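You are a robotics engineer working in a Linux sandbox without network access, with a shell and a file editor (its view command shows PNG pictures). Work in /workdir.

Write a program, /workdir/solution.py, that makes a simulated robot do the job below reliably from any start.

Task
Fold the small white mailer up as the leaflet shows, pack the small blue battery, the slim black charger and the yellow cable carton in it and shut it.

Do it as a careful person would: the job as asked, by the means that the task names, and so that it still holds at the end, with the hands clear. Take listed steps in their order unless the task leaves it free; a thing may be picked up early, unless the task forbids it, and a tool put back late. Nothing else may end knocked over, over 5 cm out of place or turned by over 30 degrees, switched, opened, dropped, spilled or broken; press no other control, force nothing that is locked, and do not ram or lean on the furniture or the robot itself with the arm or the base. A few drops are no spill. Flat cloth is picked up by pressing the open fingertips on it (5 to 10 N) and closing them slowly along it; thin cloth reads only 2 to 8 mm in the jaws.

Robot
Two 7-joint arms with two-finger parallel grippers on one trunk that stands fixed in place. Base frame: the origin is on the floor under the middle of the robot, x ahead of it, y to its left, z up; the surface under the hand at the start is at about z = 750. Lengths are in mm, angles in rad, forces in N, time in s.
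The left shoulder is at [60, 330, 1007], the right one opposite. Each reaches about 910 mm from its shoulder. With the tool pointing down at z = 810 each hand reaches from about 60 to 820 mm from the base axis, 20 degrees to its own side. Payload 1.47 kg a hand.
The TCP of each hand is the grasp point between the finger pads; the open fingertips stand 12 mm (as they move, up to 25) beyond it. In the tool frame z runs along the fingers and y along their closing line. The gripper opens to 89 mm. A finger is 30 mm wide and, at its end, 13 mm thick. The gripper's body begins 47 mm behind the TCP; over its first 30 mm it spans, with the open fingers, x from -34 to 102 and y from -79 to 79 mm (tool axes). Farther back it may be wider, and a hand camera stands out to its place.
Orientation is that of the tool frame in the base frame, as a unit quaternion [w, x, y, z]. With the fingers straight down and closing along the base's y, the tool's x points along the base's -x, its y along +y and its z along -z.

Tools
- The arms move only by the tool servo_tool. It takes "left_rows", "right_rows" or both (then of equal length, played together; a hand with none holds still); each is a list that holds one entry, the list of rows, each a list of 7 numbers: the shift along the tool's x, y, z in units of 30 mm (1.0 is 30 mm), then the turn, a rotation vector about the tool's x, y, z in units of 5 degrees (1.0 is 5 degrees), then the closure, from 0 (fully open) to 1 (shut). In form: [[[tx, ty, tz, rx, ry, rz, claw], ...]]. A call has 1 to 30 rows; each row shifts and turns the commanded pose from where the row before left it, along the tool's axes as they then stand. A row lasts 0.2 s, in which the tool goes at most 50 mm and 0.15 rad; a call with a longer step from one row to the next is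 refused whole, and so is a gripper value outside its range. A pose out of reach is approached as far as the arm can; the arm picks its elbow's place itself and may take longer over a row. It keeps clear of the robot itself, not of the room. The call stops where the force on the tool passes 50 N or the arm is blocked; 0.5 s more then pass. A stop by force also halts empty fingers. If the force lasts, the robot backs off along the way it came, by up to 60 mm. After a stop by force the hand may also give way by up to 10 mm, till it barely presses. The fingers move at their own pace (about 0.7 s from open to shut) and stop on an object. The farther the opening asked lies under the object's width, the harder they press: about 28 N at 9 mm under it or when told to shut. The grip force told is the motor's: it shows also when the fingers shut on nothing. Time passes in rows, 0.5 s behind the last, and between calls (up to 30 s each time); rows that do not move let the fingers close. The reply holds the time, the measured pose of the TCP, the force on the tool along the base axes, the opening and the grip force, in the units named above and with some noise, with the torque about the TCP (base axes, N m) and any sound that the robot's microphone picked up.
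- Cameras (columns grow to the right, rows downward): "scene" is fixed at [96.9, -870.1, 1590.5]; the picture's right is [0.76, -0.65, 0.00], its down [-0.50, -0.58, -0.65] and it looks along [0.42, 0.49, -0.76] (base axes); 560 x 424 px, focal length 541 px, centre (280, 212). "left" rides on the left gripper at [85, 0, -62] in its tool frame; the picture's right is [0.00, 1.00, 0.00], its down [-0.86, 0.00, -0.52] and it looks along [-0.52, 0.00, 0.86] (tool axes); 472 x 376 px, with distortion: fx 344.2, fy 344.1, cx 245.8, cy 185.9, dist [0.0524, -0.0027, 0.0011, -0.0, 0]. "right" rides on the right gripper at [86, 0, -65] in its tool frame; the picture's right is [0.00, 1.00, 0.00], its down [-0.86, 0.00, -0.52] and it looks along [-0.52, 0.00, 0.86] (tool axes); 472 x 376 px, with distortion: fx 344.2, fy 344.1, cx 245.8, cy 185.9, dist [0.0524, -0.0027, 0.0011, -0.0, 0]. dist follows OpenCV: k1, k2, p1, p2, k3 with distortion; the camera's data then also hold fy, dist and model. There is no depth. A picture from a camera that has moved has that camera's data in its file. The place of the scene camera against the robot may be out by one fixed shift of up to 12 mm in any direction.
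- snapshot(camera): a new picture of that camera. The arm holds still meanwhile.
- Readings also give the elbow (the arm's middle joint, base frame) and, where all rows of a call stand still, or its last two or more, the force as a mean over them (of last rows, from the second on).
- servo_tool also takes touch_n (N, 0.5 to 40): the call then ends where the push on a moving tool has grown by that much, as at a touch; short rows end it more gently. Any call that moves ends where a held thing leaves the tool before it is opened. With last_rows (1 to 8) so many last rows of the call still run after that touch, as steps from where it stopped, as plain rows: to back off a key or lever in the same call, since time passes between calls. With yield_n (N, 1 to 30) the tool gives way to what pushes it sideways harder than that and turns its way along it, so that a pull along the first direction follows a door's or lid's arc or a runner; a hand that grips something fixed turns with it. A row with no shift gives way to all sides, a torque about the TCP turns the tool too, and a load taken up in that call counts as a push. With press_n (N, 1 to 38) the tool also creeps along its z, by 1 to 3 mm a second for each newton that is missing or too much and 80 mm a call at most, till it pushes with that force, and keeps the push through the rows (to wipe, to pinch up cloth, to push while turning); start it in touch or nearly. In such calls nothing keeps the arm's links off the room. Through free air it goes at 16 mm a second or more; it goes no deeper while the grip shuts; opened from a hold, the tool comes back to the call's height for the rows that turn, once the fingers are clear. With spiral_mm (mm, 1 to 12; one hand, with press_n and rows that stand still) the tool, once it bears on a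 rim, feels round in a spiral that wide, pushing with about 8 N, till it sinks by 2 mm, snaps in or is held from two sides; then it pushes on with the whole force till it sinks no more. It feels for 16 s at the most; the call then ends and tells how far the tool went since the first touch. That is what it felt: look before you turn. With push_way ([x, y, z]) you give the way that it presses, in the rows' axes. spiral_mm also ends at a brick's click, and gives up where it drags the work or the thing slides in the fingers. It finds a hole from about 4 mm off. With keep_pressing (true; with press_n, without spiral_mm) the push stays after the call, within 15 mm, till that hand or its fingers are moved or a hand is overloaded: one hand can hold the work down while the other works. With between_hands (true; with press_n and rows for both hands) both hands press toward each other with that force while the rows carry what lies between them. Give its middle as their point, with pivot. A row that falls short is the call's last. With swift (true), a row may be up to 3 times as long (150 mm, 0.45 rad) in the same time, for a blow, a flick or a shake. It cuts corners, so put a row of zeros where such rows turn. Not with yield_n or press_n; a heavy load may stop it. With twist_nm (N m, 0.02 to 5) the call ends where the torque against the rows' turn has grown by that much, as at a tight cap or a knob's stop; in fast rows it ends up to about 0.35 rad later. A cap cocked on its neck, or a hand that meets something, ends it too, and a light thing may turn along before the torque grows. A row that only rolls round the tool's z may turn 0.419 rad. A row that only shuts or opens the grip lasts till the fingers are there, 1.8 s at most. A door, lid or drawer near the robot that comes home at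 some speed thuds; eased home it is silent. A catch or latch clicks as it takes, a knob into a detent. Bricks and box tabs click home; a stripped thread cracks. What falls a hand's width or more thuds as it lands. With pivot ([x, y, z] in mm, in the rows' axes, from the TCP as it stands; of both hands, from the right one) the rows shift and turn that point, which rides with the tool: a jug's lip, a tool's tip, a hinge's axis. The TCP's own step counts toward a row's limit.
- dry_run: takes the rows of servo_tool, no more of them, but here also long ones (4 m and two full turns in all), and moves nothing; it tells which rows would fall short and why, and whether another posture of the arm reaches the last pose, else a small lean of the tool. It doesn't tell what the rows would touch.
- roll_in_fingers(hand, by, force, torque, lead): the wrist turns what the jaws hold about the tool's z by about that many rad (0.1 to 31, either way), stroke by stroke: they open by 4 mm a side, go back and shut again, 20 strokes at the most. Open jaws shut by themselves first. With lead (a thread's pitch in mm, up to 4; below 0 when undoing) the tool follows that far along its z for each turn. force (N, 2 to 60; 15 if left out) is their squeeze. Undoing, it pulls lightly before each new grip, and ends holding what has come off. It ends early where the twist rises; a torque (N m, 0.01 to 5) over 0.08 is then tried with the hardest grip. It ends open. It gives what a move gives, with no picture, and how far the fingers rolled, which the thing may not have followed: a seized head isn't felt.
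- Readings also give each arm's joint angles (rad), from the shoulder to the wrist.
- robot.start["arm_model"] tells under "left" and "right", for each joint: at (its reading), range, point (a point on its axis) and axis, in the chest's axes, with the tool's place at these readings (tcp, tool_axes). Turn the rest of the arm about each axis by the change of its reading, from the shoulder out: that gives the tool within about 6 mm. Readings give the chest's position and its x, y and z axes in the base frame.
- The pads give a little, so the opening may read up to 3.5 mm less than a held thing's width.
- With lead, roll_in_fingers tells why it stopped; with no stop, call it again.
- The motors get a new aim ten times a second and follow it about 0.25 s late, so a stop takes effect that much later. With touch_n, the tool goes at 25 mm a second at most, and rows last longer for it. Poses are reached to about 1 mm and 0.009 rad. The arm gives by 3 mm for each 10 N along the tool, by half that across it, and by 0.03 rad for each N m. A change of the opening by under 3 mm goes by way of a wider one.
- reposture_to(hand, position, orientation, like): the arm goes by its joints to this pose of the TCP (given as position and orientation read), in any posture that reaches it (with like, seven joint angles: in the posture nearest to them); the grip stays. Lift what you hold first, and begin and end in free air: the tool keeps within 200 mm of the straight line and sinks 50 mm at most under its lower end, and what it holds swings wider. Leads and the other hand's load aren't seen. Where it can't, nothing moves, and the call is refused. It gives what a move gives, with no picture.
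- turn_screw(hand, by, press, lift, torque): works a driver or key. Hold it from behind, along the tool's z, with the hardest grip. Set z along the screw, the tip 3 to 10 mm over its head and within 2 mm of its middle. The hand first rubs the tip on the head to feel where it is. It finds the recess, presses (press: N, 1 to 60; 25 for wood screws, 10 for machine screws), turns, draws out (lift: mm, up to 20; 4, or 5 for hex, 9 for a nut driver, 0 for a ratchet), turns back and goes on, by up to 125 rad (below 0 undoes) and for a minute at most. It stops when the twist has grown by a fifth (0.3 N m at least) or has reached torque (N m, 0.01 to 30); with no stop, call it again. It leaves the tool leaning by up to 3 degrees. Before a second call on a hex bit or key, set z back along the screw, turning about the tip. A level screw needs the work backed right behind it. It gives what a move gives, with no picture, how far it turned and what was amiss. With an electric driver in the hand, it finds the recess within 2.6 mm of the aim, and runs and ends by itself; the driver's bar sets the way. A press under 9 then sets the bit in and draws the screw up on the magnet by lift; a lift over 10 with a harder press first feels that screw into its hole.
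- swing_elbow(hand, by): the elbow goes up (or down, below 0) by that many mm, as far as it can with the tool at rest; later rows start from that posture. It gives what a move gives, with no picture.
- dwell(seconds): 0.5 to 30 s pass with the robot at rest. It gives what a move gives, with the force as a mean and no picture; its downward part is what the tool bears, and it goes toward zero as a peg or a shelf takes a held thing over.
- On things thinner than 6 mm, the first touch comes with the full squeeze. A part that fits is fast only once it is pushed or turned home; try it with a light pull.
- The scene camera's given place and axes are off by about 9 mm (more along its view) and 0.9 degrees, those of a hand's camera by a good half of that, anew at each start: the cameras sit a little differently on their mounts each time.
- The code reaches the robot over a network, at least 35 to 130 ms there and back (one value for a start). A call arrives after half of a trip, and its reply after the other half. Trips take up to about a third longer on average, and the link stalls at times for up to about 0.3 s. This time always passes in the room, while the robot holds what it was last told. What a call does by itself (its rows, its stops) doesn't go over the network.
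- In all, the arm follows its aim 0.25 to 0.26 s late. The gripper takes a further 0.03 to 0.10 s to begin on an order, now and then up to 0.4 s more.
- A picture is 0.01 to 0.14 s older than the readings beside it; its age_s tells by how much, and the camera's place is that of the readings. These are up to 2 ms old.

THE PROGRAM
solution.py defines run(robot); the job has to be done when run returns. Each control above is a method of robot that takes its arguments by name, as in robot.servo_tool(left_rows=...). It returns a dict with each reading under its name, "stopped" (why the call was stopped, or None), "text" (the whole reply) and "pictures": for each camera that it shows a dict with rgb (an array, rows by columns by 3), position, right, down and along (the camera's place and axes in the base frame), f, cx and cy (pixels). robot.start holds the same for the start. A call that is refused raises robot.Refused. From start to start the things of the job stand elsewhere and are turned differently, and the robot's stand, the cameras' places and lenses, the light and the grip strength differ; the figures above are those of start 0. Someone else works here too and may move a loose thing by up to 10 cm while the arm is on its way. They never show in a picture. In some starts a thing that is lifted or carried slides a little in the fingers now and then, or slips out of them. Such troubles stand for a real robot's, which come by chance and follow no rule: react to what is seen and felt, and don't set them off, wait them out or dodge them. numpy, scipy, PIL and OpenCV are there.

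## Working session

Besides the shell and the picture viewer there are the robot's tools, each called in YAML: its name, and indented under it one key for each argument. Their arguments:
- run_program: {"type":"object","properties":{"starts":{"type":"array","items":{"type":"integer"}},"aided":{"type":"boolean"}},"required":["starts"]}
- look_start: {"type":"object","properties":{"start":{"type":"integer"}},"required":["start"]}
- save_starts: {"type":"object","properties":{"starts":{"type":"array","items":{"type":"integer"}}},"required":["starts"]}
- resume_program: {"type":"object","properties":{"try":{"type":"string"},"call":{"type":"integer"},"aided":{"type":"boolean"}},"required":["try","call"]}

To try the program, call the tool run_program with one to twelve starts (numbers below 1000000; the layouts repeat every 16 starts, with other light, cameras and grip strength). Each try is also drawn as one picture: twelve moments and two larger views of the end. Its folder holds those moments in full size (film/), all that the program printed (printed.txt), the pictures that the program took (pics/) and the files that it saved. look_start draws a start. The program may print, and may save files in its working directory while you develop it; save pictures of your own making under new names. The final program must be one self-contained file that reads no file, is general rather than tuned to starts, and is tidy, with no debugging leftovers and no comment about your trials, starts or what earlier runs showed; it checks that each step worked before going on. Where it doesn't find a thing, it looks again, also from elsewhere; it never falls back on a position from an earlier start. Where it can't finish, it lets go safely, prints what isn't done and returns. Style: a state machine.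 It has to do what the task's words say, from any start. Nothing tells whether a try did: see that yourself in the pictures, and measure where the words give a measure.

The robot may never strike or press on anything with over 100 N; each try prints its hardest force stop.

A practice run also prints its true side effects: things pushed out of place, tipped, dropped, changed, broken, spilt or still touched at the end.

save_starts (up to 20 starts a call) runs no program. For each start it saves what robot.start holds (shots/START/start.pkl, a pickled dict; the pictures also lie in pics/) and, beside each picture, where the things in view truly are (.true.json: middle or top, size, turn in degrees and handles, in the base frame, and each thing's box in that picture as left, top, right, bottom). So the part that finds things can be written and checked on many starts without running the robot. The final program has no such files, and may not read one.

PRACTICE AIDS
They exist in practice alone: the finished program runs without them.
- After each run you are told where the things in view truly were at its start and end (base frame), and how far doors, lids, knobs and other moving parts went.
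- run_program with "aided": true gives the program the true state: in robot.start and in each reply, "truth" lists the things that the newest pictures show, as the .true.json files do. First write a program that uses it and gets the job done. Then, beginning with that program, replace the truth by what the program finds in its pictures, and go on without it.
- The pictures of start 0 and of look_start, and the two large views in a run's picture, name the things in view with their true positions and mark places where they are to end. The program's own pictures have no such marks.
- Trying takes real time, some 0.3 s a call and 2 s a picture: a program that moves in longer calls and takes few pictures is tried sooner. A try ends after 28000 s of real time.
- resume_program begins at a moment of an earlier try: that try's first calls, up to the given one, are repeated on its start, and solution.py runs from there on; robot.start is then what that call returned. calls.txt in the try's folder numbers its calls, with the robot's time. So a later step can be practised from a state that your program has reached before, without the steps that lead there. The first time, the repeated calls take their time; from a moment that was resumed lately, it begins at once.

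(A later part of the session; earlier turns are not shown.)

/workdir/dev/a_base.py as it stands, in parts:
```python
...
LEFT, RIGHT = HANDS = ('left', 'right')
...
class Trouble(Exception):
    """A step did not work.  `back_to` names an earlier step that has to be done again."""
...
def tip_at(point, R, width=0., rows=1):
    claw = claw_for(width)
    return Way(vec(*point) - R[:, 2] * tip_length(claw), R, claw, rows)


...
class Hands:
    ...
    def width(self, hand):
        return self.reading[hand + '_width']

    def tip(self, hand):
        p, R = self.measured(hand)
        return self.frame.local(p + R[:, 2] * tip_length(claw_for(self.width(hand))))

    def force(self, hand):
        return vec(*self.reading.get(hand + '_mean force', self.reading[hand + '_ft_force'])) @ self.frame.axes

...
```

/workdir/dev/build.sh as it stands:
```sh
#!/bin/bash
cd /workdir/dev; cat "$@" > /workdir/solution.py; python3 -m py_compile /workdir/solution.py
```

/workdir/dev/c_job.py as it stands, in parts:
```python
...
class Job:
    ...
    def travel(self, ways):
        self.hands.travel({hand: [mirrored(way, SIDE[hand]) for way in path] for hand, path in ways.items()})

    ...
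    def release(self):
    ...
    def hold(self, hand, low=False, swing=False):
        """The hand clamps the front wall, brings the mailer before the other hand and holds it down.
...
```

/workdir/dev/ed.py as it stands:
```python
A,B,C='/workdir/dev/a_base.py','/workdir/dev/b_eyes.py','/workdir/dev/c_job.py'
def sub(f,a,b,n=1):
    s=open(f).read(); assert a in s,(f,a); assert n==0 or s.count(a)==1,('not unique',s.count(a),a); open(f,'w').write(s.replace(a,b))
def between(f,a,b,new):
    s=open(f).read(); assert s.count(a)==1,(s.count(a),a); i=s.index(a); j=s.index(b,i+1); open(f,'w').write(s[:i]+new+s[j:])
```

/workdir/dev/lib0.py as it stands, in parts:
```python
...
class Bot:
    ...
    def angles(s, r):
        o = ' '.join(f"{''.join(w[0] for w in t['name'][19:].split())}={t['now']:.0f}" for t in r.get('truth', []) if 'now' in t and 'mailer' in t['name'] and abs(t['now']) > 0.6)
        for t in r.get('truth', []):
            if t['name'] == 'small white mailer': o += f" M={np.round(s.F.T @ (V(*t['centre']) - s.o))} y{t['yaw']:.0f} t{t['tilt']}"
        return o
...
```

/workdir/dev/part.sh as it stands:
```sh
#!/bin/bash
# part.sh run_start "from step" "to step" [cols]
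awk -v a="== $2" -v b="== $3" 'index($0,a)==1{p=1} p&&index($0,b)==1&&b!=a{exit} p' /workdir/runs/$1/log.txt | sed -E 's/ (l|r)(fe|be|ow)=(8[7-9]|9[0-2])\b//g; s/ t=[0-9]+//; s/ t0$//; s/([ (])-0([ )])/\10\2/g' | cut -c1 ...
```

```bash
cd /workdir; grep -n "def fold_flap" dev/c_job.py; sed -n '/def fold_flap/,/^def run/p' dev/c_job.py
```

```text
917:    def fold_flap(self):
    def fold_flap(self):
        """The left hand pinches the flap from its side and rolls it over.  It first draws a leaning lid back."""
        def at(lid, flap, width=0., u=46):
            return tip_at(on_lid(lid, flap, 33) + vec(u, 1, 0), rot(X, lid + flap) @ grip(0, 0, 90), width)

        self.lean_on_wall()
        start = (self.angles['lid'], self.angles['flap']) if self.angles.get('flap') else (0, 0)
        self.travel({LEFT: [tip_at((190, 20, 200), grip(90, 0, 45)), at(0, 0, 50, 150),
                            at(*start, 50, 150), at(*start, 50, 100)]})
        self.own(LEFT, at(*start, 50), *(at(*start, width) for width in (30, 15, 0, 0, 0)))
        self.hands.say('pinched') #D
        if not 1.2 < self.hands.width(LEFT) < 6 and not self.hands.mock:
            raise Trouble('the flap is not in the fingers')
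        if start[0] > 20:
            self.own(LEFT, *(at(lid, start[1]) for lid in np.linspace(start[0], -25, 10)), at(-10, start[1]))
            self.hands.say('drawn back') #D
        self.own(LEFT, *(at(0, flap) for flap in np.arange(92, start[1], -7.7)[::-1]))
        self.hands.say('flap', tf=90) #D
        self.own(LEFT, *(at(0, flap) for flap in np.linspace(85, 48, 6)),
                 at(0, 48, 12), at(0, 48, 24), at(0, 48, 24), at(0, 48, 24, 110))
        self.hands.say('let go', tf=45) #D
        self.angles.update(lid=0., flap=45.)

    def shut_lid(self):
        """Fingers astride the crease fold the flap under and steer it in behind the front wall; then they press."""
        hands = self.hands

        def astride(lid, flap, along=35, steepest=-30.):
            front, rear = on_lid(lid, flap, along, CARD / 2), on_lid(lid, flap, -34, 3.5)
            tilt, width = rot(X, max(steepest, heading((rear - front)[1:]))), min(56., norm(rear - front))
            return tip_at(front + tilt @ Y * width / 2 - 6 * X, tilt @ grip(180), width, 2)

        def on_top(lid, tilt, width=0., back=34., rows=2):
            """The rear finger is on the lid."""
            R = rot(X, tilt)
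            return tip_at(on_lid(lid, 0, -back, CARD / 2) - R @ Y * width / 2 - 6 * X, R @ grip(180), width, rows)

        if self.angles['lid'] > 20:
            self.fold_flap()
        self.lean_on_wall()
        above = moved(astride(-7, 46, steepest=-20.), 0, 0, 35)
        self.travel({LEFT: [moved(above, 130, 0, 0)]})
        self.own(LEFT, above, moved(astride(-7, 46), 0, 0, 10))
        hands.say('above') #D
        self.own(LEFT, *(astride(*angles) for angles in ((0, 53), (7, 63), (12, 76), (16, 90), (20, 104), (30, 109))))
        hands.say('under', l=25, tf=110) #D
        if hands.force(LEFT)[2] > 10 or hands.width(LEFT) > 54:
            raise Trouble('the fingers slid off the flap')
        self.angles.update(lid=45., flap=52.)   # as they spring back unless the flap gets in
        self.own(LEFT, *(astride(*angles) for angles in (
            (42, 110), (52, 110), (57, 110), (61, 110), (66, 107), (70, 103, 27), (74, 97, 20), (77, 91, 15))))
        hands.say('steered', l=72, tf=105) #D
        self.own(LEFT, on_top(77, 5, 48), on_top(77, -10, 50), on_top(77, -20, 50),
                 *(on_top(77, -20, width, rows=1) for width in (35, 18, 0, 0)))
        hands.say('on top', l=76, tf=100) #D
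        for lid in (84, 88, 92, 95, 98, 101):
            self.own(LEFT, on_top(lid, min(0, lid - 92), back=26))
            hands.say(f'lid {lid}', l=min(lid, 90), tf=90) #D
            if hands.force(LEFT)[2] > (12 if hands.tip(LEFT)[2] < RIM + 2 else 6):
                break
        height = hands.tip(LEFT)[2]
        hands.move(LEFT, hands.aim(LEFT, 12 * Z, rows=4), hands.aim(LEFT, 90 * Z, rows=3))
        hands.move(RIGHT, hands.aim(RIGHT, 25 * Z, rows=3), hands.aim(RIGHT, (60, 0, 70), rows=2))
        hands.say('free') #D
        if height > RIM + 1 and not hands.mock:
            raise Trouble('the lid does not go down')
        self.travel({LEFT: [viewing((0, 0, RIM), grip(175, 0, 75), 300)],
                     RIGHT: [tip_at((220, 0, 180), grip(175, 0, 30))]})
        shut = {**self.angles, 'back': 90., 'lid': 90., 'flap': 90.}
        hands.say('end') #D
        if self.eyes.stands_out(self.eyes.view(LEFT), hands.frame, shut, {'lid': 68.}) > 0.5:
            raise Trouble('the lid has sprung open')


STEPS = (
    ('find the mailer', Job.survey),
    ('fold the front wall', Job.fold_front_wall),
    ('break the back crease', Job.break_back_crease),
    ('carry the blank', Job.carry),
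    ('fold the back wall', Job.fold_back_wall),
    ('fold the right ears', Job.fold_ears, RIGHT),
    ('fold the left ears', Job.fold_ears, LEFT),
    ('fold the left side', Job.fold_side, LEFT),
    ('fold the right side', Job.fold_side, RIGHT),
    ('pack the charger', Job.pack, CHARGER, -17., -1),
    ('pack the cable carton', Job.pack, CARTON, 15., 1),
    ('pack the battery', Job.pack, BATTERY, 0., 0),
    ('fold the left wing', Job.fold_wing, LEFT),
    ('fold the right wing', Job.fold_wing, RIGHT),
    ('fold the flap', Job.fold_flap),
    ('shut the lid', Job.shut_lid))
TRIES = 8


def run(robot):
```

```bash
cd /workdir; dev/part.sh 079_start133 "fold the flap" zzz 200 | cut -c1-210 | head -90
```

```text
== fold the flap cpu 63
[332] held l(-38 -54 30)F(-5 -7 25)w3.1 r(183 -38 190)F(0 0 0) bw=83 fw=85 liw=91 llw=91 lwt=89 riw=90 rwt=89 M(1 1 1) y1
   [333] look share 0.96 moved (-2.4 1.4 0.2) at [395.0, 25.0, 271.0] {'front': 85, 'back': 84, 'lid': -1, 'tipped': 0} err (-3.2 0.7 -0.4)
[337] leaning l(-37 -54 30)F(-2 -4 21)w3.1 r(83 -1 80)F(0 0 25) fw=85 liw=91 lwt=89 riw=89 rlw=90 rwt=90 M(1 1 1) y1
[338] released l(-39 -61 101)F(0 0 0)w41.9 fw=85 liw=91 llw=91 lwt=89 riw=89 rlw=90 rwt=91 M(1 0 1) y1
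[341] pinched l(-47 57 198)F(-1 0 2)w3.0 r(83 -1 80)F(0 -0 25) bw=84 fw=85 llw=91 l=6 riw=87 rlw=90 rwt=93 M(1 0 1) y1
[342] flap l(-47 23 163)F(2 -2 0)w3.4 r(83 -1 80)F(0 -1 25) fw=85 llw=91 lwt=89 l=6 riw=86 rlw=90 rwt=93 tf=90 M(1 0 1) y1
[343] let go l(-111 31 186)F(0 0 0)w23.9 r(83 -1 80)F(0 0 26) bw=84 fw=85 llw=91 lwt=89 riw=86 rlw=90 rwt=93 M(1 0 1) y1
== shut the lid cpu 65
   POSTURE [ -7.   1.   9. 125.  47.  78. -44.] [-20.   1.  22. 125.  47.  77. -44.]
[347] above l(5 71 186)F(0 -0 0)w56.1 r(83 -1 80)F(-2 0 24) bw=85 fw=85 llw=91 riw=86 rlw=90 rwt=94 tf=45 M(1 0 1) y1
[348] under l(7 2 128)F(0 -1 2)w55.7 r(83 -1 80)F(-1 -1 24) bw=91 llw=91 lwt=88 l=19 riw=85 rlw=90 rwt=94 tf=105 M(1 0 1) y1
TROUBLE the fingers slid off the flap
[348] trouble l(7 2 128)F(0 -1 2)w55.7 r(83 -1 80)F(-1 -1 24) bw=91 llw=91 lwt=88 l=19 riw=85 rlw=90 rwt=94 tf=105 M(1 0 1) y1
== shut the lid cpu 66
   [358] look share 0.95 moved (0.6 1.9 0.4) at [396.0, 23.0, 271.0] {'front': 87, 'back': 93, 'lid': 4, 'tipped': 0} err (-0.5 1.6 -0.2)
TROUBLE the fingers met the top of the front wall
[360] trouble l(-40 -62 64)F(0 -1 1)w41.4 r(183 -40 190)F(0 0 0) bw=91 fw=85 liw=91 llw=87 lwt=89 l=14 rlw=90 tf=100 M(32 7 1) y0
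== shut the lid cpu 67
   [372] look share 0.65 moved (32.1 8.5 -1.3) at [405.0, -9.0, 270.0] {'front': 86, 'back': 87, 'lid': 0, 'tipped': 0} err (-0.5 0.5 -0.4)
TROUBLE the mailer is not where it was
[372] trouble l(-183 -38 190)F(-1 1 0) r(182 -38 190)F(0 -0 1) llw=86 lwt=89 l=6 riw=85 rlw=90 rwt=94 tf=57 M(33 8 1) y-1
== shut the lid cpu 68
   [384] look share 0.90 moved (0.0 0.0 0.0) at [405.0, -9.0, 270.0] {'front': 85, 'back': 93, 'lid': 6, 'tipped': 0} err (-1.0 0.5 0.4)
edge 330.0 {'left': [3.6, -0.3, 0.1, 1.4, 2.8, 3.6], 'right': [4.6, -5.9, 10.7, 0.1, 2.6, 1.8]}
   [393] look share 0.94 moved (1.0 0.5 -0.2) at [405.0, -10.0, 270.0] {'front': 85, 'back': 93, 'lid': 5, 'tipped': 0} err (0.0 1.0 0.2)
TROUBLE the fingers met the top of the front wall
[395] trouble l(-40 -61 64)F(2 -1 2)w41.6 r(182 -38 190)F(0 -1 0) bw=91 fw=85 liw=90 llw=84 lwt=89 l=12 rlw=90 tf=101 M(34 9 1) y2
== shut the lid cpu 74
   [406] look share 0.93 moved (36.2 10.2 0.8) at [415.0, -46.0, 271.0] {'front': 86, 'back': 93, 'lid': 5, 'tipped': 0} err (-0.9 0.4 -0.0)
[409] pinched l(-40 -55 30)F(0 -1 0)w2.6 bw=91 fw=85 liw=90 llw=84 lwt=89 l=4 riw=86 M(2 -1 2) y0
[413] held l(-40 -54 34)F(-7 -4 24)w3.2 r(183 -39 189)F(0 -0 -1) bw=91 fw=85 liw=90 llw=84 lwt=89 l=4 riw=86 M(10 0 1) y0
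   [414] look share 0.98 moved (7.7 0.5 -0.4) at [401.0, 10.0, -90.0] {'front': 87, 'back': 91, 'lid': 5, 'tipped': 0} err (-2.1 0.5 -0.4)
[418] leaning l(-49 -54 33)F(-2 1 13)w2.5 r(83 1 81)F(1 -2 25) fw=85 liw=90 lwt=89 riw=85 rlw=90 rwt=94 M(1 0 1) y0
[419] released l(-41 -61 101)F(0 1 0)w41.8 fw=85 llw=84 lwt=89 riw=85 rlw=90 rwt=94 tf=52 M(0 0 1) y0
[424] above l(6 70 188)F(0 0 0)w56.0 r(83 1 81)F(2 -1 26) bw=91 fw=85 llw=84 l=4 riw=85 rlw=90 rwt=94 tf=52 M(0 0 1) y0
[425] under l(5 4 123)F(-1 1 1)w44.2 r(83 1 81)F(2 -1 26) bw=91 llw=84 lwt=89 l=23 riw=85 rlw=90 rwt=94 tf=115 M(0 0 1) y0
   ODD 426 ['stopped in row 10 (left hand): the held thing left the tool; the commanded pose is now the measured one'] 
[428] steered l(7 -27 79)F(0 -5 6)w41.1 r(82 0 80)F(0 -1 25) fw=85 llw=89 lwt=95 l=67 riw=85 rlw=90 rwt=94 tf=119 M(-1 -6 1) y3
[429] on top l(5 -7 81)F(1 0 2) r(82 0 80)F(0 -2 24) bw=91 fw=85 llw=89 l=73 riw=85 rlw=90 rwt=95 tf=100 M(-1 -6 1) y3
[430] lid 84 l(5 -15 76)F(0 3 4) r(82 0 80)F(0 -2 25) bw=91 fw=85 llw=89 l=79 riw=85 rlw=90 rwt=95 tf=97 M(-1 -6 1) y3
[431] lid 88 l(6 -18 69)F(0 -0 0) r(82 0 80)F(0 -1 25) bw=91 fw=85 lwt=95 l=87 riw=85 rlw=90 rwt=95 tf=92 M(-1 -6 1) y3
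[432] lid 92 l(7 -18 63)F(1 1 3) r(82 0 80)F(0 -2 25) bw=91 fw=85 lwt=95 l=91 riw=85 rlw=90 rwt=95 tf=88 M(-1 -6 1) y3
[433] lid 95 l(6 -18 63)F(-1 -2 9) r(82 0 80)F(0 -1 25) bw=91 fw=85 lwt=95 l=92 riw=85 rlw=90 rwt=95 tf=88 M(-1 -6 1) y3
[434] lid 98 l(6 -17 63)F(-3 -3 16) r(82 0 80)F(-1 -1 24) bw=90 fw=85 lwt=95 l=93 riw=85 rlw=90 rwt=95 tf=86 M(-1 -6 1) y3
[436] free l(8 -17 143)F(-1 1 -1) r(143 -3 142)F(-1 0 -0) bw=90 fw=85 lwt=95 l=93 riw=85 rlw=90 rwt=95 tf=86 M(1 -7 1) y2
   POSTURE [ -13.    1.    0.  145.   71.   85. -142.] [   1.    1.  -14.  145.   71.   85. -142.]
[439] end l(-146 7 178)F(1 0 -1) r(219 1 179)F(1 0 -0) liw=84 llw=89 lwt=95 l=93 rlw=90 rwt=95 M(1 -7 1) y2
   stands out lid 597 42.0 535.0
```

```bash
cd /workdir; grep -h "\] under" runs/07[0-9]_*/log.txt | sed -E 's/.*l\(([^)]*)\)F\(([^)]*)\)w([0-9.]+).* l=([-0-9]+).*tf=([0-9]+).*/\1|\2|w\3 l\4 tf\5/' | sort -t'w' -k2 -n | tr '\n' ';' | cut -c1-2500; echo; sed -n '/def lean_on_wall/,/def fold_flap/p' dev/c_job.py; sed -n '/    def hold(/,/^    def [a-z_]*(self/p' dev/c_job.py; sed -n '/^def run/,$p' dev/c_job.py; sed -n 346,350p runs/079_start133/calls.txt | cut -c1-300
```

```text
6 1 126|-1 -2 4|w43.9 l26 tf109;5 3 123|-1 -1 2|w44.0 l26 tf113;5 3 127|2 1 2|w44.1 l22 tf110;7 3 124|1 0 2|w44.1 l22 tf114;5 4 123|-1 1 1|w44.2 l23 tf115;6 3 126|1 -0 4|w44.2 l22 tf111;5 3 125|1 -1 3|w44.3 l23 tf111;5 4 125|-1 -0 4|w44.3 l21 tf113;6 4 126|-0 1 3|w44.3 l21 tf112;5 3 124|1 2 1|w44.4 l22 tf113;6 4 125|1 3 3|w44.4 l21 tf114;5 4 122|1 -1 3|w44.6 l23 tf114;6 5 125|1 0 3|w44.7 l21 tf113;7 3 125|-0 0 4|w44.7 l21 tf112;6 5 124|1 2 1|w44.8 l22 tf114;6 5 125|2 1 2|w44.8 l20 tf114;6 2 126|0 -1 3|w44.9 l25 tf109;6 3 124|0 1 0|w44.9 l22 tf113;4 2 126|-0 0 3|w45.0 l23 tf109;5 4 125|3 0 2|w45.0 l21 tf113;6 3 125|-1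 1 2|w45.0 l22 tf112;6 3 124|3 0 3|w45.1 l22 tf114;6 3 125|1 2 2|w45.1 l22 tf113;6 6 125|1 1 0|w45.1 l20 tf114;6 3 125|-0 -0 3|w45.2 l22 tf112;5 4 124|0 -1 2|w45.3 l22 tf114;6 2 124|-0 -2 3|w45.3 l39 tf108;7 3 126|1 1 2|w45.3 l22 tf112;5 3 123|1 2 2|w45.4 l22 tf114;6 4 125|1 1 3|w45.4 l21 tf112;5 3 125|1 3 2|w45.6 l21 tf112;7 3 126|1 1 2|w45.8 l22 tf110;5 4 124|0 0 2|w45.9 l20 tf115;7 2 123|0 3 1|w45.9 l24 tf111;7 9 137|-4 2 18|w54.0 l13 tf45;7 2 128|-0 -1 2|w55.7 l19 tf105;6 9 141|-3 2 17|w60.7 l7 tf72;7 9 138|-2 3 17|w61.4 l7 tf76;7 9 139|-4 1 17|w61.4 l7 tf74;6 10 137|-3 3 13|w62.2 l7 tf82;

    def lean_on_wall(self):
        """The right hand holds the mailer down by the top of its side wall, clear of the lid."""
        if self.hands.mock and self.angles.get('flap'): return #D
        if self.hands.force(RIGHT)[2] > 10:
            return
        if self.angles.get('lid', 0.) < 20:
            self.hold(LEFT)
        way = corner((85.5, 0, RIM), grip(175, -5, 82), -Z)
        self.travel({RIGHT: [moved(way, 50, 0, 70)]})
        self.own(RIGHT, moved(way, 30, 0, 22), moved(way, 0, 0, 10), slow(way, 2))
        self.hands.press(RIGHT, 22)
        self.hands.say('leaning') #D
        if abs(self.hands.tip(RIGHT)[2] - RIM - TIP[0]) > 5 and not self.hands.mock:
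            raise Trouble('the side wall is not under the fingers')
        self.release()
        self.travel({LEFT: [tip_at((150, -30, 170), grip(180, 0, 30))]})

    def fold_flap(self):
    def hold(self, hand, low=False, swing=False):
        """The hand clamps the front wall, brings the mailer before the other hand and holds it down.

        A `low` hold reaches to the floor and has its camera outwards, clear of a hand over the side wall.
        With `swing` the other hand needs room to swing a panel round.  Returns that hand's picture.
        """
        hands, worker = self.hands, OTHER[hand]
        stance = Stance(SIDE[hand], 50, 8.5, 0, 7, 4) if low else Stance(SIDE[hand], 40, 30, 180, 0, 5)
        inward, outward = FROM_BESIDE, viewing((50, -20, 20), grip(350, 0, 7), 320)
        if not self.held or self.held[:2] != (hand, stance):
            self.release()
            self.travel({worker: self.by_way_of_side(worker, FROM_BESIDE),
                         hand: self.by_way_of_side(hand, outward if low else inward)})
            self.look(hand)
            self.pinch(hand, stance)
        place, frame = self.home, hands.frame
        if worker == RIGHT and swing:   # the further from the table's edge, the more may stand on the right
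            place = place._replace(y=place.y + max(0., place.x - self.edge - 110))
        if norm(place.origin - frame.origin) > 15 or frame.x < 370 or abs(wrap(place.yaw - frame.yaw)) > 6:
            way = hands.unloaded(hand, 8 * Z, rows=2)
            hands.move(hand, way, self.within(place, way), self.within(place, moved(way, 0, 0, -8)), step=30, turn=0.06)
            hands.frame = place
            self.check_hold()
        hands.press(hand, 14)
        self.follow()
        self.travel({worker: [inward]})
        hands.say('held') #D
        return self.look(worker)[0]

    def by_way_of_side(self, hand, way):
def run(robot):
    job, names = Job(robot), [step[0] for step in STEPS]
    state, failures = 0, dict.fromkeys(names, 0)
    while state < len(STEPS):
        name, step, *arguments = STEPS[state]
        log('==', name, 'cpu %.0f' % time.process_time()) #D
        if name == STOP: return #D
        try:
            if job.lost:
                job.survey()
            step(job, *arguments)
            state += 1
        except (Trouble, robot.Refused) as trouble:
            print(f'Trouble in "{name}": {trouble}')
            log('TROUBLE', trouble); job.hands.say('trouble') #D
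            failures[name] += 1
            job.loose = {}
            try:
                job.withdraw()
            except (Trouble, robot.Refused):
                failures[name] = TRIES
            if failures[name] >= TRIES:
                print('Not done: ' + ', '.join(names[state:]))
                return
            state = names.index(getattr(trouble, 'back_to', None) or name)
    print('The mailer is folded, packed and shut.')
346 707.9 s reposture_to
347 709.9 s servo_tool
348 713.5 s servo_tool
349 715.1 s servo_tool
350 716.4 s servo_tool
```

```bash
cd /workdir; grep -H "\] under" runs/0[3-6]*/log.txt | sed -E 's/runs.([0-9]+_start[0-9]+).*l\(([^)]*)\)F\(([^)]*)\)w([0-9.]+).*( l=[-0-9]+)?.*tf=([0-9]+).*/\1 \2|\3|w\4 tf\6/' | awk -F'w' '{split($2,a," "); if (a[1]>47) print}' | cut -c1-100 | head -30; sed -n '/^class Job/,/    def pinch(/p' dev/c_job.py
```

```text
065_start0 7 10 142|-7 2 22|w60.7 tf73
065_start8 6 14 141|-4 3 21|w60.5 tf82
class Job:
    """The steps of the job.  Each raises Trouble if it did not work, and can then be begun again."""

    def __init__(self, robot):
        self.robot = robot
        self.hands = Hands(robot)
        self.eyes = Eyes(robot)
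        self.angles = {}     # the creases as they are believed to stand
        self.edge = None     # the x of the table's front edge
        self.home = None     # the place near that edge where the mailer is worked on
        self.held = None     # the hand on the front wall
        self.loose = {}      # where the things lie that are not packed yet
        self.packed = {}     # where the others lie in the mailer
        self.fence = {}      # the y up to which the table beside a thing is sure to be free
        self.missed = BASE   # the last place where a close look did not show a thing
        self.lost = False    # whether the mailer has to be searched for
        self.surveyed = False   # whether that has just been done

    # ------------------------------------------------------------ small moves

    def own(self, hand, *ways, **options):
        """Plays ways that are written for the right hand."""
        return self.hands.move(hand, *(mirrored(way, SIDE[hand]) for way in ways), **options)

    def travel(self, ways):
        self.hands.travel({hand: [mirrored(way, SIDE[hand]) for way in path] for hand, path in ways.items()})

    def within(self, frame, way):
        """A way that is given in another frame."""
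        own = self.hands.frame
        return way._replace(p=own.local(frame.world(way.p)), R=own.axes.T @ frame.axes @ way.R)

    def ease(self, hand, frame, way):
        return self.hands.arm[hand].ease(frame.world(way.p), frame.axes @ way.R)

    def land(self, hand, way, force, above=8., below=8.):
        """Comes down until the fingers touch, which they should do at `way`, and presses."""
        self.hands.move(hand, moved(way, 0, 0, above))
        if not self.hands.move(hand, moved(way, 0, 0, -below), step=2, touch_n=2.5):
            raise Trouble('there was nothing under the fingers')
        self.hands.press(hand, force)

    def withdraw(self):
        """Lets go of the mailer and takes both hands up."""
        self.release()
        hands = self.hands
        for hand in HANDS:
            if hands.tip(hand)[2] < OVER_LID - 20:
                way = hands.unloaded(hand, rows=4)
                if hands.width(hand) > 1:
                    way = way._replace(claw=claw_for(min(hands.width(hand) + 16, FULL_OPENING)))
                hands.move(hand, way)
                back = drawn_back(slow(way, 1), 70)
                hands.travel({hand: [back, moved(back, 0, 0, max(0., OVER_LID - back.p[2]))]})

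    # ------------------------------------------------------------ looking

    def look(self, hand):
        """Finds the mailer anew near where it was.  Returns the picture, and how far it has moved in mm."""
        view, before = self.eyes.view(hand), self.hands.frame
        place, angles, share = self.eyes.fit([view], before, self.angles)
        if share < 0.8:   # a wall that is hard to see may have been taken for another edge
            firm = self.eyes.fit([view], before, self.angles, firm=True)
            place, angles, share = firm if firm[2] > share else (place, angles, share)
        self.hands.seen(place, angles, share, before); self.hands.keep('look', [view], frame=tuple(before), angles=self.angles, held=bool(self.held)) #D
        certain, self.surveyed = self.held or self.surveyed, False
        if share < (0.4 if certain else 0.7):
            self.lost = True
            raise Trouble('the mailer is not where it was')
        shift = before.local(place.origin)
        if self.held:   # the fingers tell the rest better than the camera does
            if abs(shift[1]) > 10 or abs(wrap(place.yaw - before.yaw)) > 8:
                raise Trouble('the mailer has slid in the fingers')
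            along = (shift[0] + SIDE[hand] * SIDE_VIEW_ERROR) * X
            place = Frame(*before.world(along)[:2], before.yaw)
            self.held = self.held._replace(anchor=self.held.anchor - along)
        self.hands.frame = place
        if not self.angles.get('left outer'):   # after that the walls stand firm
            self.angles = angles
        return view, norm(shift) + 1.5 * abs(wrap(place.yaw - before.yaw))

    def views_from(self, poses):
        """Pictures from poses in the base frame."""
        self.hands.travel({hand: [self.within(BASE, way)] for hand, way in poses.items()})
        return [self.eyes.view(hand) for hand in poses]

    def survey(self):
        """Looks over the table from above, finds the mailer and the table's edge, and calibrates the cameras."""
        first = self.edge is None
        views = [self.eyes.view(hand, self.robot.start) for hand in HANDS] if first else []
        for count, (x, y, z, camera, lean) in enumerate(
                ((360, 130, 400, 180, 20), (480, 220, 330, 120, 0), (520, 110, 380, 180, 18), (400, 250, 400, 150, 0))):
            views += self.views_from({
                hand: tip_at((x, -side * y, z), grip(180 + side * (180 - camera), 0, lean), FULL_OPENING)
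                for hand, side in SIDE.items()})
            if not count:
                continue
            near = None if first or count == 3 else self.hands.frame
            place, angles, share = self.eyes.find_mailer(views[-4:], self.angles, near)
            if first:
                place, angles, share = self.eyes.fit(views, place, angles, calibrate=True)
                self.edge = self.eyes.table_edge(views, place.x - 80)
            self.hands.keep('survey', views, frame=tuple(place), angles=self.angles) #D
            self.hands.seen(place, angles, share, place); log('edge', self.edge, {h: np.round(m, 1).tolist() for h, m in self.eyes.mount.items()}) #D
            if share > 0.68 and self.edge:
                self.hands.frame, self.angles, self.lost, self.surveyed = place, angles, False, True
                x = max(self.edge + 70, 350.)
                y = np.clip(place.y - 20, np.interp(x, (400, 460), (-45, 25)), 90)
                self.home = self.home or Frame(x, y, SQUARE)
                return
            views = views[-2:]
        self.edge = None if first else self.edge
        raise Trouble('the mailer is not to be seen')

    # ------------------------------------------------------------ holding the front wall

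    def pinch(self, hand, stance):
```

```bash
cd /workdir; sed -n '/    def pinch(/,/    def hold(/p' dev/c_job.py;  sed -n '/    def by_way_of_side(/,/    def fold_front_wall/p' dev/c_job.py | head -40; cat dev/x2.py; grep -l "slid off the flap" runs/*/log.txt
```

```text
    def pinch(self, hand, stance):
        more = np.interp(self.angles['front'], (55, 72), (12, 0))   # for a wall that leans further out
        astride = [jaws(stance, 42 + 2 * more, z - stance.z, -8 - more) for z in (100, 76, 52 - more)]
        closing = ((42, -8), (30, -7), (20, -6), (12, -4), (6, -1.5), (0, 0), (0, 0), (0, 0), (0, 0))
        self.hands.move(hand, *astride[:2])
        if self.hands.move(hand, astride[2], step=5, touch_n=5):
            raise Trouble('the fingers met the top of the front wall')
        self.hands.move(hand, *(jaws(stance, width, 0, v) for width, v in closing))
        self.held = Hold(hand, stance, vec(self.hands.tip(hand)[0], -CREASE - stance.z * sind(stance.tilt), 0))
        self.angles['front'] = 90. - stance.tilt
        self.hands.say('pinched', [hand], fw=90 - stance.tilt) #D
        self.check_hold()

    def check_hold(self):
        if not 1.2 < self.hands.width(self.held.hand) < 6:
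            raise Trouble('the front wall is not in the fingers')

    def follow(self):
        """Moves the mailer's frame along with the fingers that hold it."""
        frame = self.hands.frame
        x, y, _ = frame.world(self.hands.tip(self.held.hand) - self.held.anchor)
        self.hands.frame = Frame(x, y, frame.yaw)

    def release(self):
        if not self.held:
            return
        self.follow()
        (hand, stance, _), self.held = self.held, None
        up = self.hands.tip(hand)[2] - stance.z + 1
        opening = ((8, -2), (16, -5), (28, -7), (42, -8), (42, -8))
        self.hands.move(hand, jaws(stance, 0, up, rows=2), *(jaws(stance, width, up, v) for width, v in opening),
                        jaws(stance, 42, 100 - stance.z, -8))
        self.angles['front'] = 86. if self.angles.get('left outer') else 76.
        self.hands.say('released', [hand]) #D

    def hold(self, hand, low=False, swing=False):
    def by_way_of_side(self, hand, way):
        """A path that does any large roll beside the mailer."""
        up = mirrored(self.hands.risen(hand, 150), SIDE[hand])
        camera, goal = lean_and_camera(up.R)[1], lean_and_camera(way.R)[1]
        if abs(wrap(goal - camera)) < 50:
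            return [up, way]
        return [up, tip_at((160, -30, 175), grip(camera)), tip_at((170, -20, 175), grip(goal)), way]

    # ------------------------------------------------------------ front and back wall

    def carry_path(self):
        """The places on the way to the work place: the blank is turned near the table's edge, where there is room."""
        start, goal = self.hands.frame, self.home
        turn = wrap(goal.yaw - start.yaw)
        if abs(turn) < 45:
            return [Frame(*(vec(*start) + t * vec(goal.x - start.x, goal.y - start.y, turn))) for t in (0, 0.5, 1)]
        return [start] + [Frame(max(goal.x, 400.), goal.y + math.copysign(20, turn), start.yaw + t * turn)
                          for t in np.linspace(0, 1, 2 + int(abs(turn) / 18))] + [goal]

    def plan(self):
        """Shares out the work on the flat blank so that the arms keep clear of their limits and of each other."""
        frame, options = self.hands.frame, []

        def trial(hand, side, *ways):
            tried = [self.ease(hand, frame, mirrored(way, side)) for way in ways]
            return min(ease for ease, _ in tried), [arm for _, arm in tried]

        for worker, side in itertools.product(HANDS, (-1, 1)):
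            holds = {azimuth: trial(OTHER[worker], side, holding(ON_FLOOR, azimuth, 0),
                                    holding(ON_BACK_WALL, azimuth, 0))
                     for azimuth in (95, 110, 130, 150)}
            lifts = {lift: trial(worker, side, corner((22, -118, 0), grip(lift[0]), Y), on_front_wall(lift, 21, 48),
                                 on_front_wall(lift, 140, 55)) for lift in LIFTS}
            for pinch in (0, 180):
                way = jaws(Stance(1, 50, 7, pinch, 0, 0), 0)
                pinching = trial(worker, side, way, moved(way, 0, 43, 83))
                carrying = min(self.ease(worker, place, mirrored(self.aloft(way), side))[0]
                               for place in self.carry_path())
                for (azimuth, hold), (lift, lifting) in itertools.product(holds.items(), lifts.items()):
                    margins = (hold[0], lifting[0], pinching[0], carrying, gap(hold[1][1], pinching[1][1]),

def begin(robot, held=None, **angles):
    job = Job(robot); hands = job.hands
    for h in HANDS: job.eyes.view(h)
    t = hands.truth['small white mailer']; hands.frame = Frame(*t['centre'][:2], t['yaw']); job.home = Frame(max(380, hands.frame.x), hands.frame.y, SQUARE); job.edge = 280
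    job.angles = angles
    if held: job.held = Hold(held, Stance(SIDE[held], 50, 8.5, 0, 7, 4), vec(hands.tip(held)[0], -CREASE - .6, 0))
    hands.say('begin')
    return job

BOX = {'front': 86., 'back': 86., 'lid': 1., **{f'{h} {n}': 90. for h in HANDS for n in ('outer', 'top', 'inner', 'front ear', 'back ear')}}
def attempts(job, step, *args):
    for _ in range(1):
        try:
            log('== go'); step(*args); log('DONE'); return
        except (Trouble, job.robot.Refused) as trouble:
            log('TROUBLE', trouble); job.hands.say('trouble'); job.withdraw()
            if job.lost: job.survey()

def mounts(job, run):
    job.eyes.mount['left'][:], job.eyes.mount['right'][:] = run

def run(robot):
    if robot.start['clock'] > 600:
        job = begin(robot, **{**BOX, 'left wing': 90., 'right wing': 90., 'flap': 45.}); hands = job.hands
        mounts(job, M59); job.edge = 380
        say, frame, count = hands.say, hands.frame, []
        def spoil(tag, *a, **k):
            say(tag, *a, **k)
            if tag == 'under' and not count: count.append(1); hands.frame = Frame(*frame.world(vec(0, -16, 0))[:2], frame.yaw)
            if tag == 'free': hands.frame = frame
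        hands.say = spoil
        attempts(job, job.shut_lid)
    else:
        job = begin(robot, LEFT, **BOX); mounts(job, M60)
        job.own(RIGHT, over_side(45, 75, 8, 48, 3), over_side(50, 110, 8, 48, 3))
        job.withdraw(); job.hands.say('withdrawn')
        attempts(job, job.fold_side, RIGHT)
M59 = [0.3, 2.9, 2.9, -5.6, -0.4, 0.6], [4.8, -3.9, 2.3, -2.9, 1.2, 0.5]
M60 = [-4.2, 1.3, 1.3, 3.5, -0.4, 3.9], [1.5, -5.2, 17.1, -0.5, 1.5, -2.3]
runs/070_start59/log.txt
runs/079_start133/log.txt
```

```bash
cd /workdir; PYTHONPATH=dev python3 - <<'E'
from ed import *
sub(C,"if hands.force(LEFT)[2] > 10 or hands.width(LEFT) > 54:","if hands.force(LEFT)[2] > 10 or hands.tip(LEFT)[2] > 135:")
sub(C,"""        if self.angles.get('lid', 0.) < 20:
            self.hold(LEFT)
""","""        if not self.angles.get('flap'):   # once folded, the flap hangs over the front wall
            self.hold(LEFT)
""")
sub(C,"""            raise Trouble('the side wall is not under the fingers')
        self.release()
        self.travel({LEFT: [tip_at((150, -30, 170)""","""            self.lost = True
            raise Trouble('the side wall is not under the fingers')
        self.release()
        self.travel({LEFT: [tip_at((150, -30, 170)""")
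E
dev/build.sh a_base.py b_eyes.py c_job.py; cat dev/ov.sh; dev/mockall.sh 1 2 2>&1 | tail -4 | cut -c1-200
```

```text
#!/bin/bash
# overview of a run
for d in /workdir/runs/$1_*; do echo "--- $(basename $d) $(tail -n 40 $d/log.txt | grep -E '^\[' | tail -1 | cut -c1-24)"; awk '/^==/{s=$0; sub(/ cpu.*/,"",s)} /TROUBLE|ODD|REFUSED|POSTURE|ELBOW/{ if ($0 !~ /heard: click.\] *$/ && $0 !~ /held thing/ && $0 !~ /ODD [0-9]+ ..hardest/) print substr(s,4) ":" substr($0,1,130)}' $d/log.txt | head -${2:-8}; grep -E "Not done|Error" $d/printed.txt | cut -c1-60; done
123 raise_side turned t236 l:tf/knuckle5
154 raise_side turned t295 r:tf/knuckle5
177 lift  t340 ITEM7
207 lift  t407 ITEM5
```

run_program:
  starts: [137,144,145,146,147,148,149,150,151,152,153,154]
  aided: true

```text
start 137: the program ran to its end; ended at 773 s after 367 calls; force stops 0; side effects: none; picture: runs/080_start137/film.png
truly, at the start (base frame, mm): small white mailer middle [613.0, 115.0, 751.0], turned 3.0 degrees; small blue battery middle [635.0, 436.0, 759.0], turned 129.0 degrees; small white mailer inside top [613.0, 119.0, 753.0], turned 3.0 degrees; slim black charger middle [742.0, -61.0, 758.0], turned -30.0 degrees; yellow cable carton middle [733.0, -169.0, 758.0], turned 28.0 degrees; small white mailer left lid wing middle [504.0, 273.0, 751.0], turned to 0.0 degrees (shut 90.0, open 0.0); small white mailer left back ear middle [501.0, 190.0, 751.0], turned to 0.0 degrees (shut 90.0, open 0.0); small white mailer left inner wall middle [425.0, 104.0, 751.0], turned to -0.0 degrees (shut 90.0, open 0.0); small white mailer left wall top middle [459.0, 106.0, 751.0], turned to -0.0 degrees (shut 90.0, open 0.0); small white mailer left front ear middle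 [511.0, 28.0, 751.0], turned to -0.0 degrees (shut 90.0, open 0.0); small white mailer left outer wall middle [494.0, 108.0, 751.0], turned to -0.0 degrees (shut 90.0, open 0.0); small white mailer lid middle [603.0, 280.0, 751.0], turned to -0.0 degrees (shut 90.0, open 0.0); small white mailer tuck flap middle [599.0, 357.0, 751.0], turned to -0.0 degrees (shut 90.0, open 0.0); small white mailer back wall middle [608.0, 198.0, 751.0], turned to -0.0 degrees (shut 90.0, open 0.0); small white mailer front wall middle [618.0, 33.0, 751.0], turned to 0.0 degrees (shut 90.0, open 0.0)
truly, at the end (base frame, mm): small white mailer left wall top middle [445.0, 177.0, 815.0], turned to 88.0 degrees (shut 90.0, open 0.0); small white mailer left outer wall middle [445.0, 181.0, 783.0], turned to 89.5 degrees (shut 90.0, open 0.0); small white mailer left lid wing middle [449.0, 169.0, 789.0], turned to 89.6 degrees (shut 90.0, open 0.0); small white mailer left inner wall middle [445.0, 174.0, 784.0], turned to 91.4 degrees (shut 90.0, open 0.0); small white mailer left front ear middle [414.0, 177.0, 784.0], turned to 89.4 degrees (shut 90.0, open 0.0); small white mailer right wall top middle [447.0, 7.0, 814.0], turned to 94.1 degrees (shut 90.0, open 0.0); small white mailer lid middle [448.0, 92.0, 812.0], turned to 93.0 degrees (shut 90.0, open 0.0); small white mailer right outer wall middle [447.0, 4.0, 783.0], turned to 89.6 degrees (shut 90.0, open 0.0); small white mailer right lid wing middle [450.0, 15.0, 789.0], turned to 90.5 degrees (shut 90.0, open 0.0); small white mailer right front ear middle [415.0, 7.0, 784.0], turned to 89.4 degrees (shut 90.0, open 0.0); small white mailer right inner wall middle [447.0, 11.0, 783.0], turned to 85.2 degrees (shut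 90.0, open 0.0); small white mailer back wall middle [498.0, 93.0, 783.0], turned to 89.7 degrees (shut 90.0, open 0.0); small white mailer tuck flap middle [398.0, 92.0, 782.0], turned to 86.3 degrees (shut 90.0, open 0.0); small white mailer front wall middle [392.0, 92.0, 783.0], turned to 84.7 degrees (shut 90.0, open 0.0); mailer leaflet middle [689.0, -444.0, 883.0], turned -88.0 degrees
truly, parts that move: small white mailer left lid wing turns from 90 (shut) to 0 (open) degrees: 0 at the start, 0 to 172 on the way, 89.6 at the end; small white mailer left back ear turns from 90 (shut) to 0 (open) degrees: 0 at the start, -48.2 to 172 on the way, 89.4 at the end; small white mailer left inner wall turns from 90 (shut) to 0 (open) degrees: -0 at the start, -0 to 108.3 on the way, 91.4 at the end; small white mailer left wall top turns from 90 (shut) to 0 (open) degrees: -0 at the start, -0 to 97.7 on the way, 88 at the end; small white mailer left front ear turns from 90 (shut) to 0 (open) degrees: -0 at the start, -29 to 172 on the way, 89.4 at the end; small white mailer left outer wall turns from 90 (shut) to 0 (open) degrees: -0 at the start, -0 to 90.4 on the way, 89.5 at the end; small white mailer lid turns from 90 (shut) to 0 (open) degrees: -0 at the start, -5.9 to 93.4 on the way, 93 at the end; small white mailer tuck flap turns from 90 (shut) to 0 (open) degrees: -0 at the start, -1 to 110.4 on the way, 86.3 at the end
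Trouble in "pack the charger": the fingers met the top of the slim black charger
The mailer is folded, packed and shut.

start 144: the program ran to its end; ended at 732 s after 365 calls; force stops 0; side effects: none; picture: runs/080_start144/film.png
truly, at the start (base frame, mm): small white mailer middle [433.0, -15.0, 751.0], turned -122.0 degrees; small blue battery middle [664.0, 162.0, 759.0], turned 31.0 degrees; small white mailer inside top [436.0, -17.0, 753.0], turned -122.0 degrees; slim black charger middle [604.0, -228.0, 758.0], turned -109.0 degrees; yellow cable carton middle [686.0, -320.0, 758.0], turned 59.0 degrees; small white mailer left front ear middle [420.0, 120.0, 751.0], turned to -0.0 degrees (shut 90.0, open 0.0); small white mailer left outer wall middle [496.0, 87.0, 751.0], turned to -0.0 degrees (shut 90.0, open 0.0); small white mailer left wall top middle [515.0, 117.0, 751.0], turned to -0.0 degrees (shut 90.0, open 0.0); small white mailer left inner wall middle [533.0, 146.0, 751.0], turned to -0.0 degrees (shut 90.0, open 0.0); small white mailer front wall middle [362.0, 29.0, 751.0], turned to 0.0 degrees (shut 90.0, open 0.0); small white mailer left back ear middle [559.0, 33.0, 751.0], turned to 0.0 degrees (shut 90.0, open 0.0); small white mailer back wall middle [503.0, -59.0, 751.0], turned to -0.0 degrees (shut 90.0, open 0.0); small white mailer left lid wing middle [625.0, -17.0, 751.0], turned to 0.0 degrees (shut 90.0, open 0.0); small white mailer right front ear middle [306.0, -63.0, 751.0], turned to -0.0 degrees (shut 90.0, open 0.0); red switch of the socket block middle [430.0, 355.0, 778.0], turned to -12.0 degrees (shut -12.0, open 12.0); small white mailer right inner wall middle [333.0, -175.0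, 751.0], turned to -0.0 degrees (shut 90.0, open 0.0)
truly, at the end (base frame, mm): small white mailer left wall top middle [376.0, 59.0, 815.0], turned to 85.7 degrees (shut 90.0, open 0.0); small white mailer left outer wall middle [376.0, 62.0, 783.0], turned to 89.6 degrees (shut 90.0, open 0.0); small white mailer left lid wing middle [379.0, 50.0, 789.0], turned to 89.8 degrees (shut 90.0, open 0.0); small white mailer left inner wall middle [376.0, 55.0, 784.0], turned to 93.6 degrees (shut 90.0, open 0.0); small white mailer left front ear middle [344.0, 59.0, 784.0], turned to 89.4 degrees (shut 90.0, open 0.0); small white mailer right wall top middle [373.0, -112.0, 814.0], turned to 93.1 degrees (shut 90.0, open 0.0); small white mailer lid middle [377.0, -27.0, 812.0], turned to 92.9 degrees (shut 90.0, open 0.0); small white mailer right outer wall middle [373.0, -115.0, 783.0], turned to 89.6 degrees (shut 90.0, open 0.0); small white mailer right lid wing middle [376.0, -104.0, 789.0], turned to 90.4 degrees (shut 90.0, open 0.0); small white mailer right front ear middle [341.0, -111.0, 784.0], turned to 89.4 degrees (shut 90.0, open 0.0); small white mailer right inner wall middle [373.0, -108.0, 783.0], turned to 86.2 degrees (shut 90.0, open 0.0); small white mailer back wall middle [426.0, -28.0, 783.0], turned to 89.8 degrees (shut 90.0, open 0.0); small white mailer tuck flap middle [327.0, -26.0, 782.0], turned to 86.4 degrees (shut 90.0, open 0.0); small white mailer front wall middle [320.0, -26.0, 783.0], turned to 84.5 degrees (shut 90.0, open 0.0); red switch of the socket block middle [430.0, 355.0, 778.0], turned to -12.0 degrees (shut -12.0, open 12.0); mailer leaflet middle [590.0, -623.0, 883.0], turned -96.0 degrees
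truly, parts that move: small white mailer left front ear turns from 90 (shut) to 0 (open) degrees: -0 at the start, -0 to 172 on the way, 89.4 at the end; small white mailer left outer wall turns from 90 (shut) to 0 (open) degrees: -0 at the start, -0 to 90.7 on the way, 89.6 at the end; small white mailer left wall top turns from 90 (shut) to 0 (open) degrees: -0 at the start, -0 to 93.8 on the way, 85.7 at the end; small white mailer left inner wall turns from 90 (shut) to 0 (open) degrees: -0 at the start, -0 to 106 on the way, 93.6 at the end; small white mailer front wall turns from 90 (shut) to 0 (open) degrees: 0 at the start, 0 to 132.9 on the way, 84.5 at the end; small white mailer left back ear turns from 90 (shut) to 0 (open) degrees: 0 at the start, -38 to 172 on the way, 89.4 at the end; small white mailer back wall turns from 90 (shut) to 0 (open) degrees: -0 at the start, -0 to 151.9 on the way, 89.8 at the end; small white mailer left lid wing turns from 90 (shut) to 0 (open) degrees: 0 at the start, 0 to 172 on the way, 89.8 at the end
Trouble in "pack the battery": the arm stopped (stopped (left hand): the held thing left the tool; the commanded pose is now the measured one)
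The mailer is folded, packed and shut.

start 145: the program ran to its end; ended at 738 s after 356 calls; force stops 0; side effects: none; picture: runs/080_start145/film.png
truly, at the start (base frame, mm): small white mailer middle [592.0, -20.0, 751.0], turned 159.0 degrees; small blue battery middle [719.0, 205.0, 759.0], turned -171.0 degrees; small white mailer inside top [591.0, -24.0, 753.0], turned 159.0 degrees; slim black charger middle [636.0, -304.0, 758.0], turned 56.0 degrees; yellow cable carton middle [799.0, -206.0, 758.0], turned -159.0 degrees; small white mailer right inner wall middle [416.0, 47.0, 751.0], turned to -0.0 degrees (shut 90.0, open 0.0); small white mailer right wall top middle [448.0, 35.0, 751.0], turned to -0.0 degrees (shut 90.0, open 0.0); small white mailer right lid wing middle [440.0, -138.0, 751.0], turned to 0.0 degrees (shut 90.0, open 0.0); small white mailer tuck flap middle [507.0, -247.0, 751.0], turned to -0.0 degrees (shut 90.0, open 0.0); small white mailer right outer wall middle [480.0, 22.0, 751.0], turned to -0.0 degrees (shut 90.0, open 0.0); small white mailer right front ear middle [521.0, 94.0, 751.0], turned to -0.0 degrees (shut 90.0, open 0.0); small white mailer lid middle [534.0, -174.0, 751.0], turned to -0.0 degrees (shut 90.0, open 0.0); small white mailer right back ear middle [463.0, -58.0, 751.0], turned to 0.0 degrees (shut 90.0, open 0.0); small white mailer back wall middle [563.0, -98.0, 751.0], turned to -0.0 degrees (shut 90.0, open 0.0); small white mailer left lid wing middle [628.0, -209.0, 751.0], turned to 0.0 degrees (shut 90.0, open 0.0); small white mailer front wall middle [622.0, 57.0, 751.0], turned to 0.0 degrees (shut 90.0, open 0.0)
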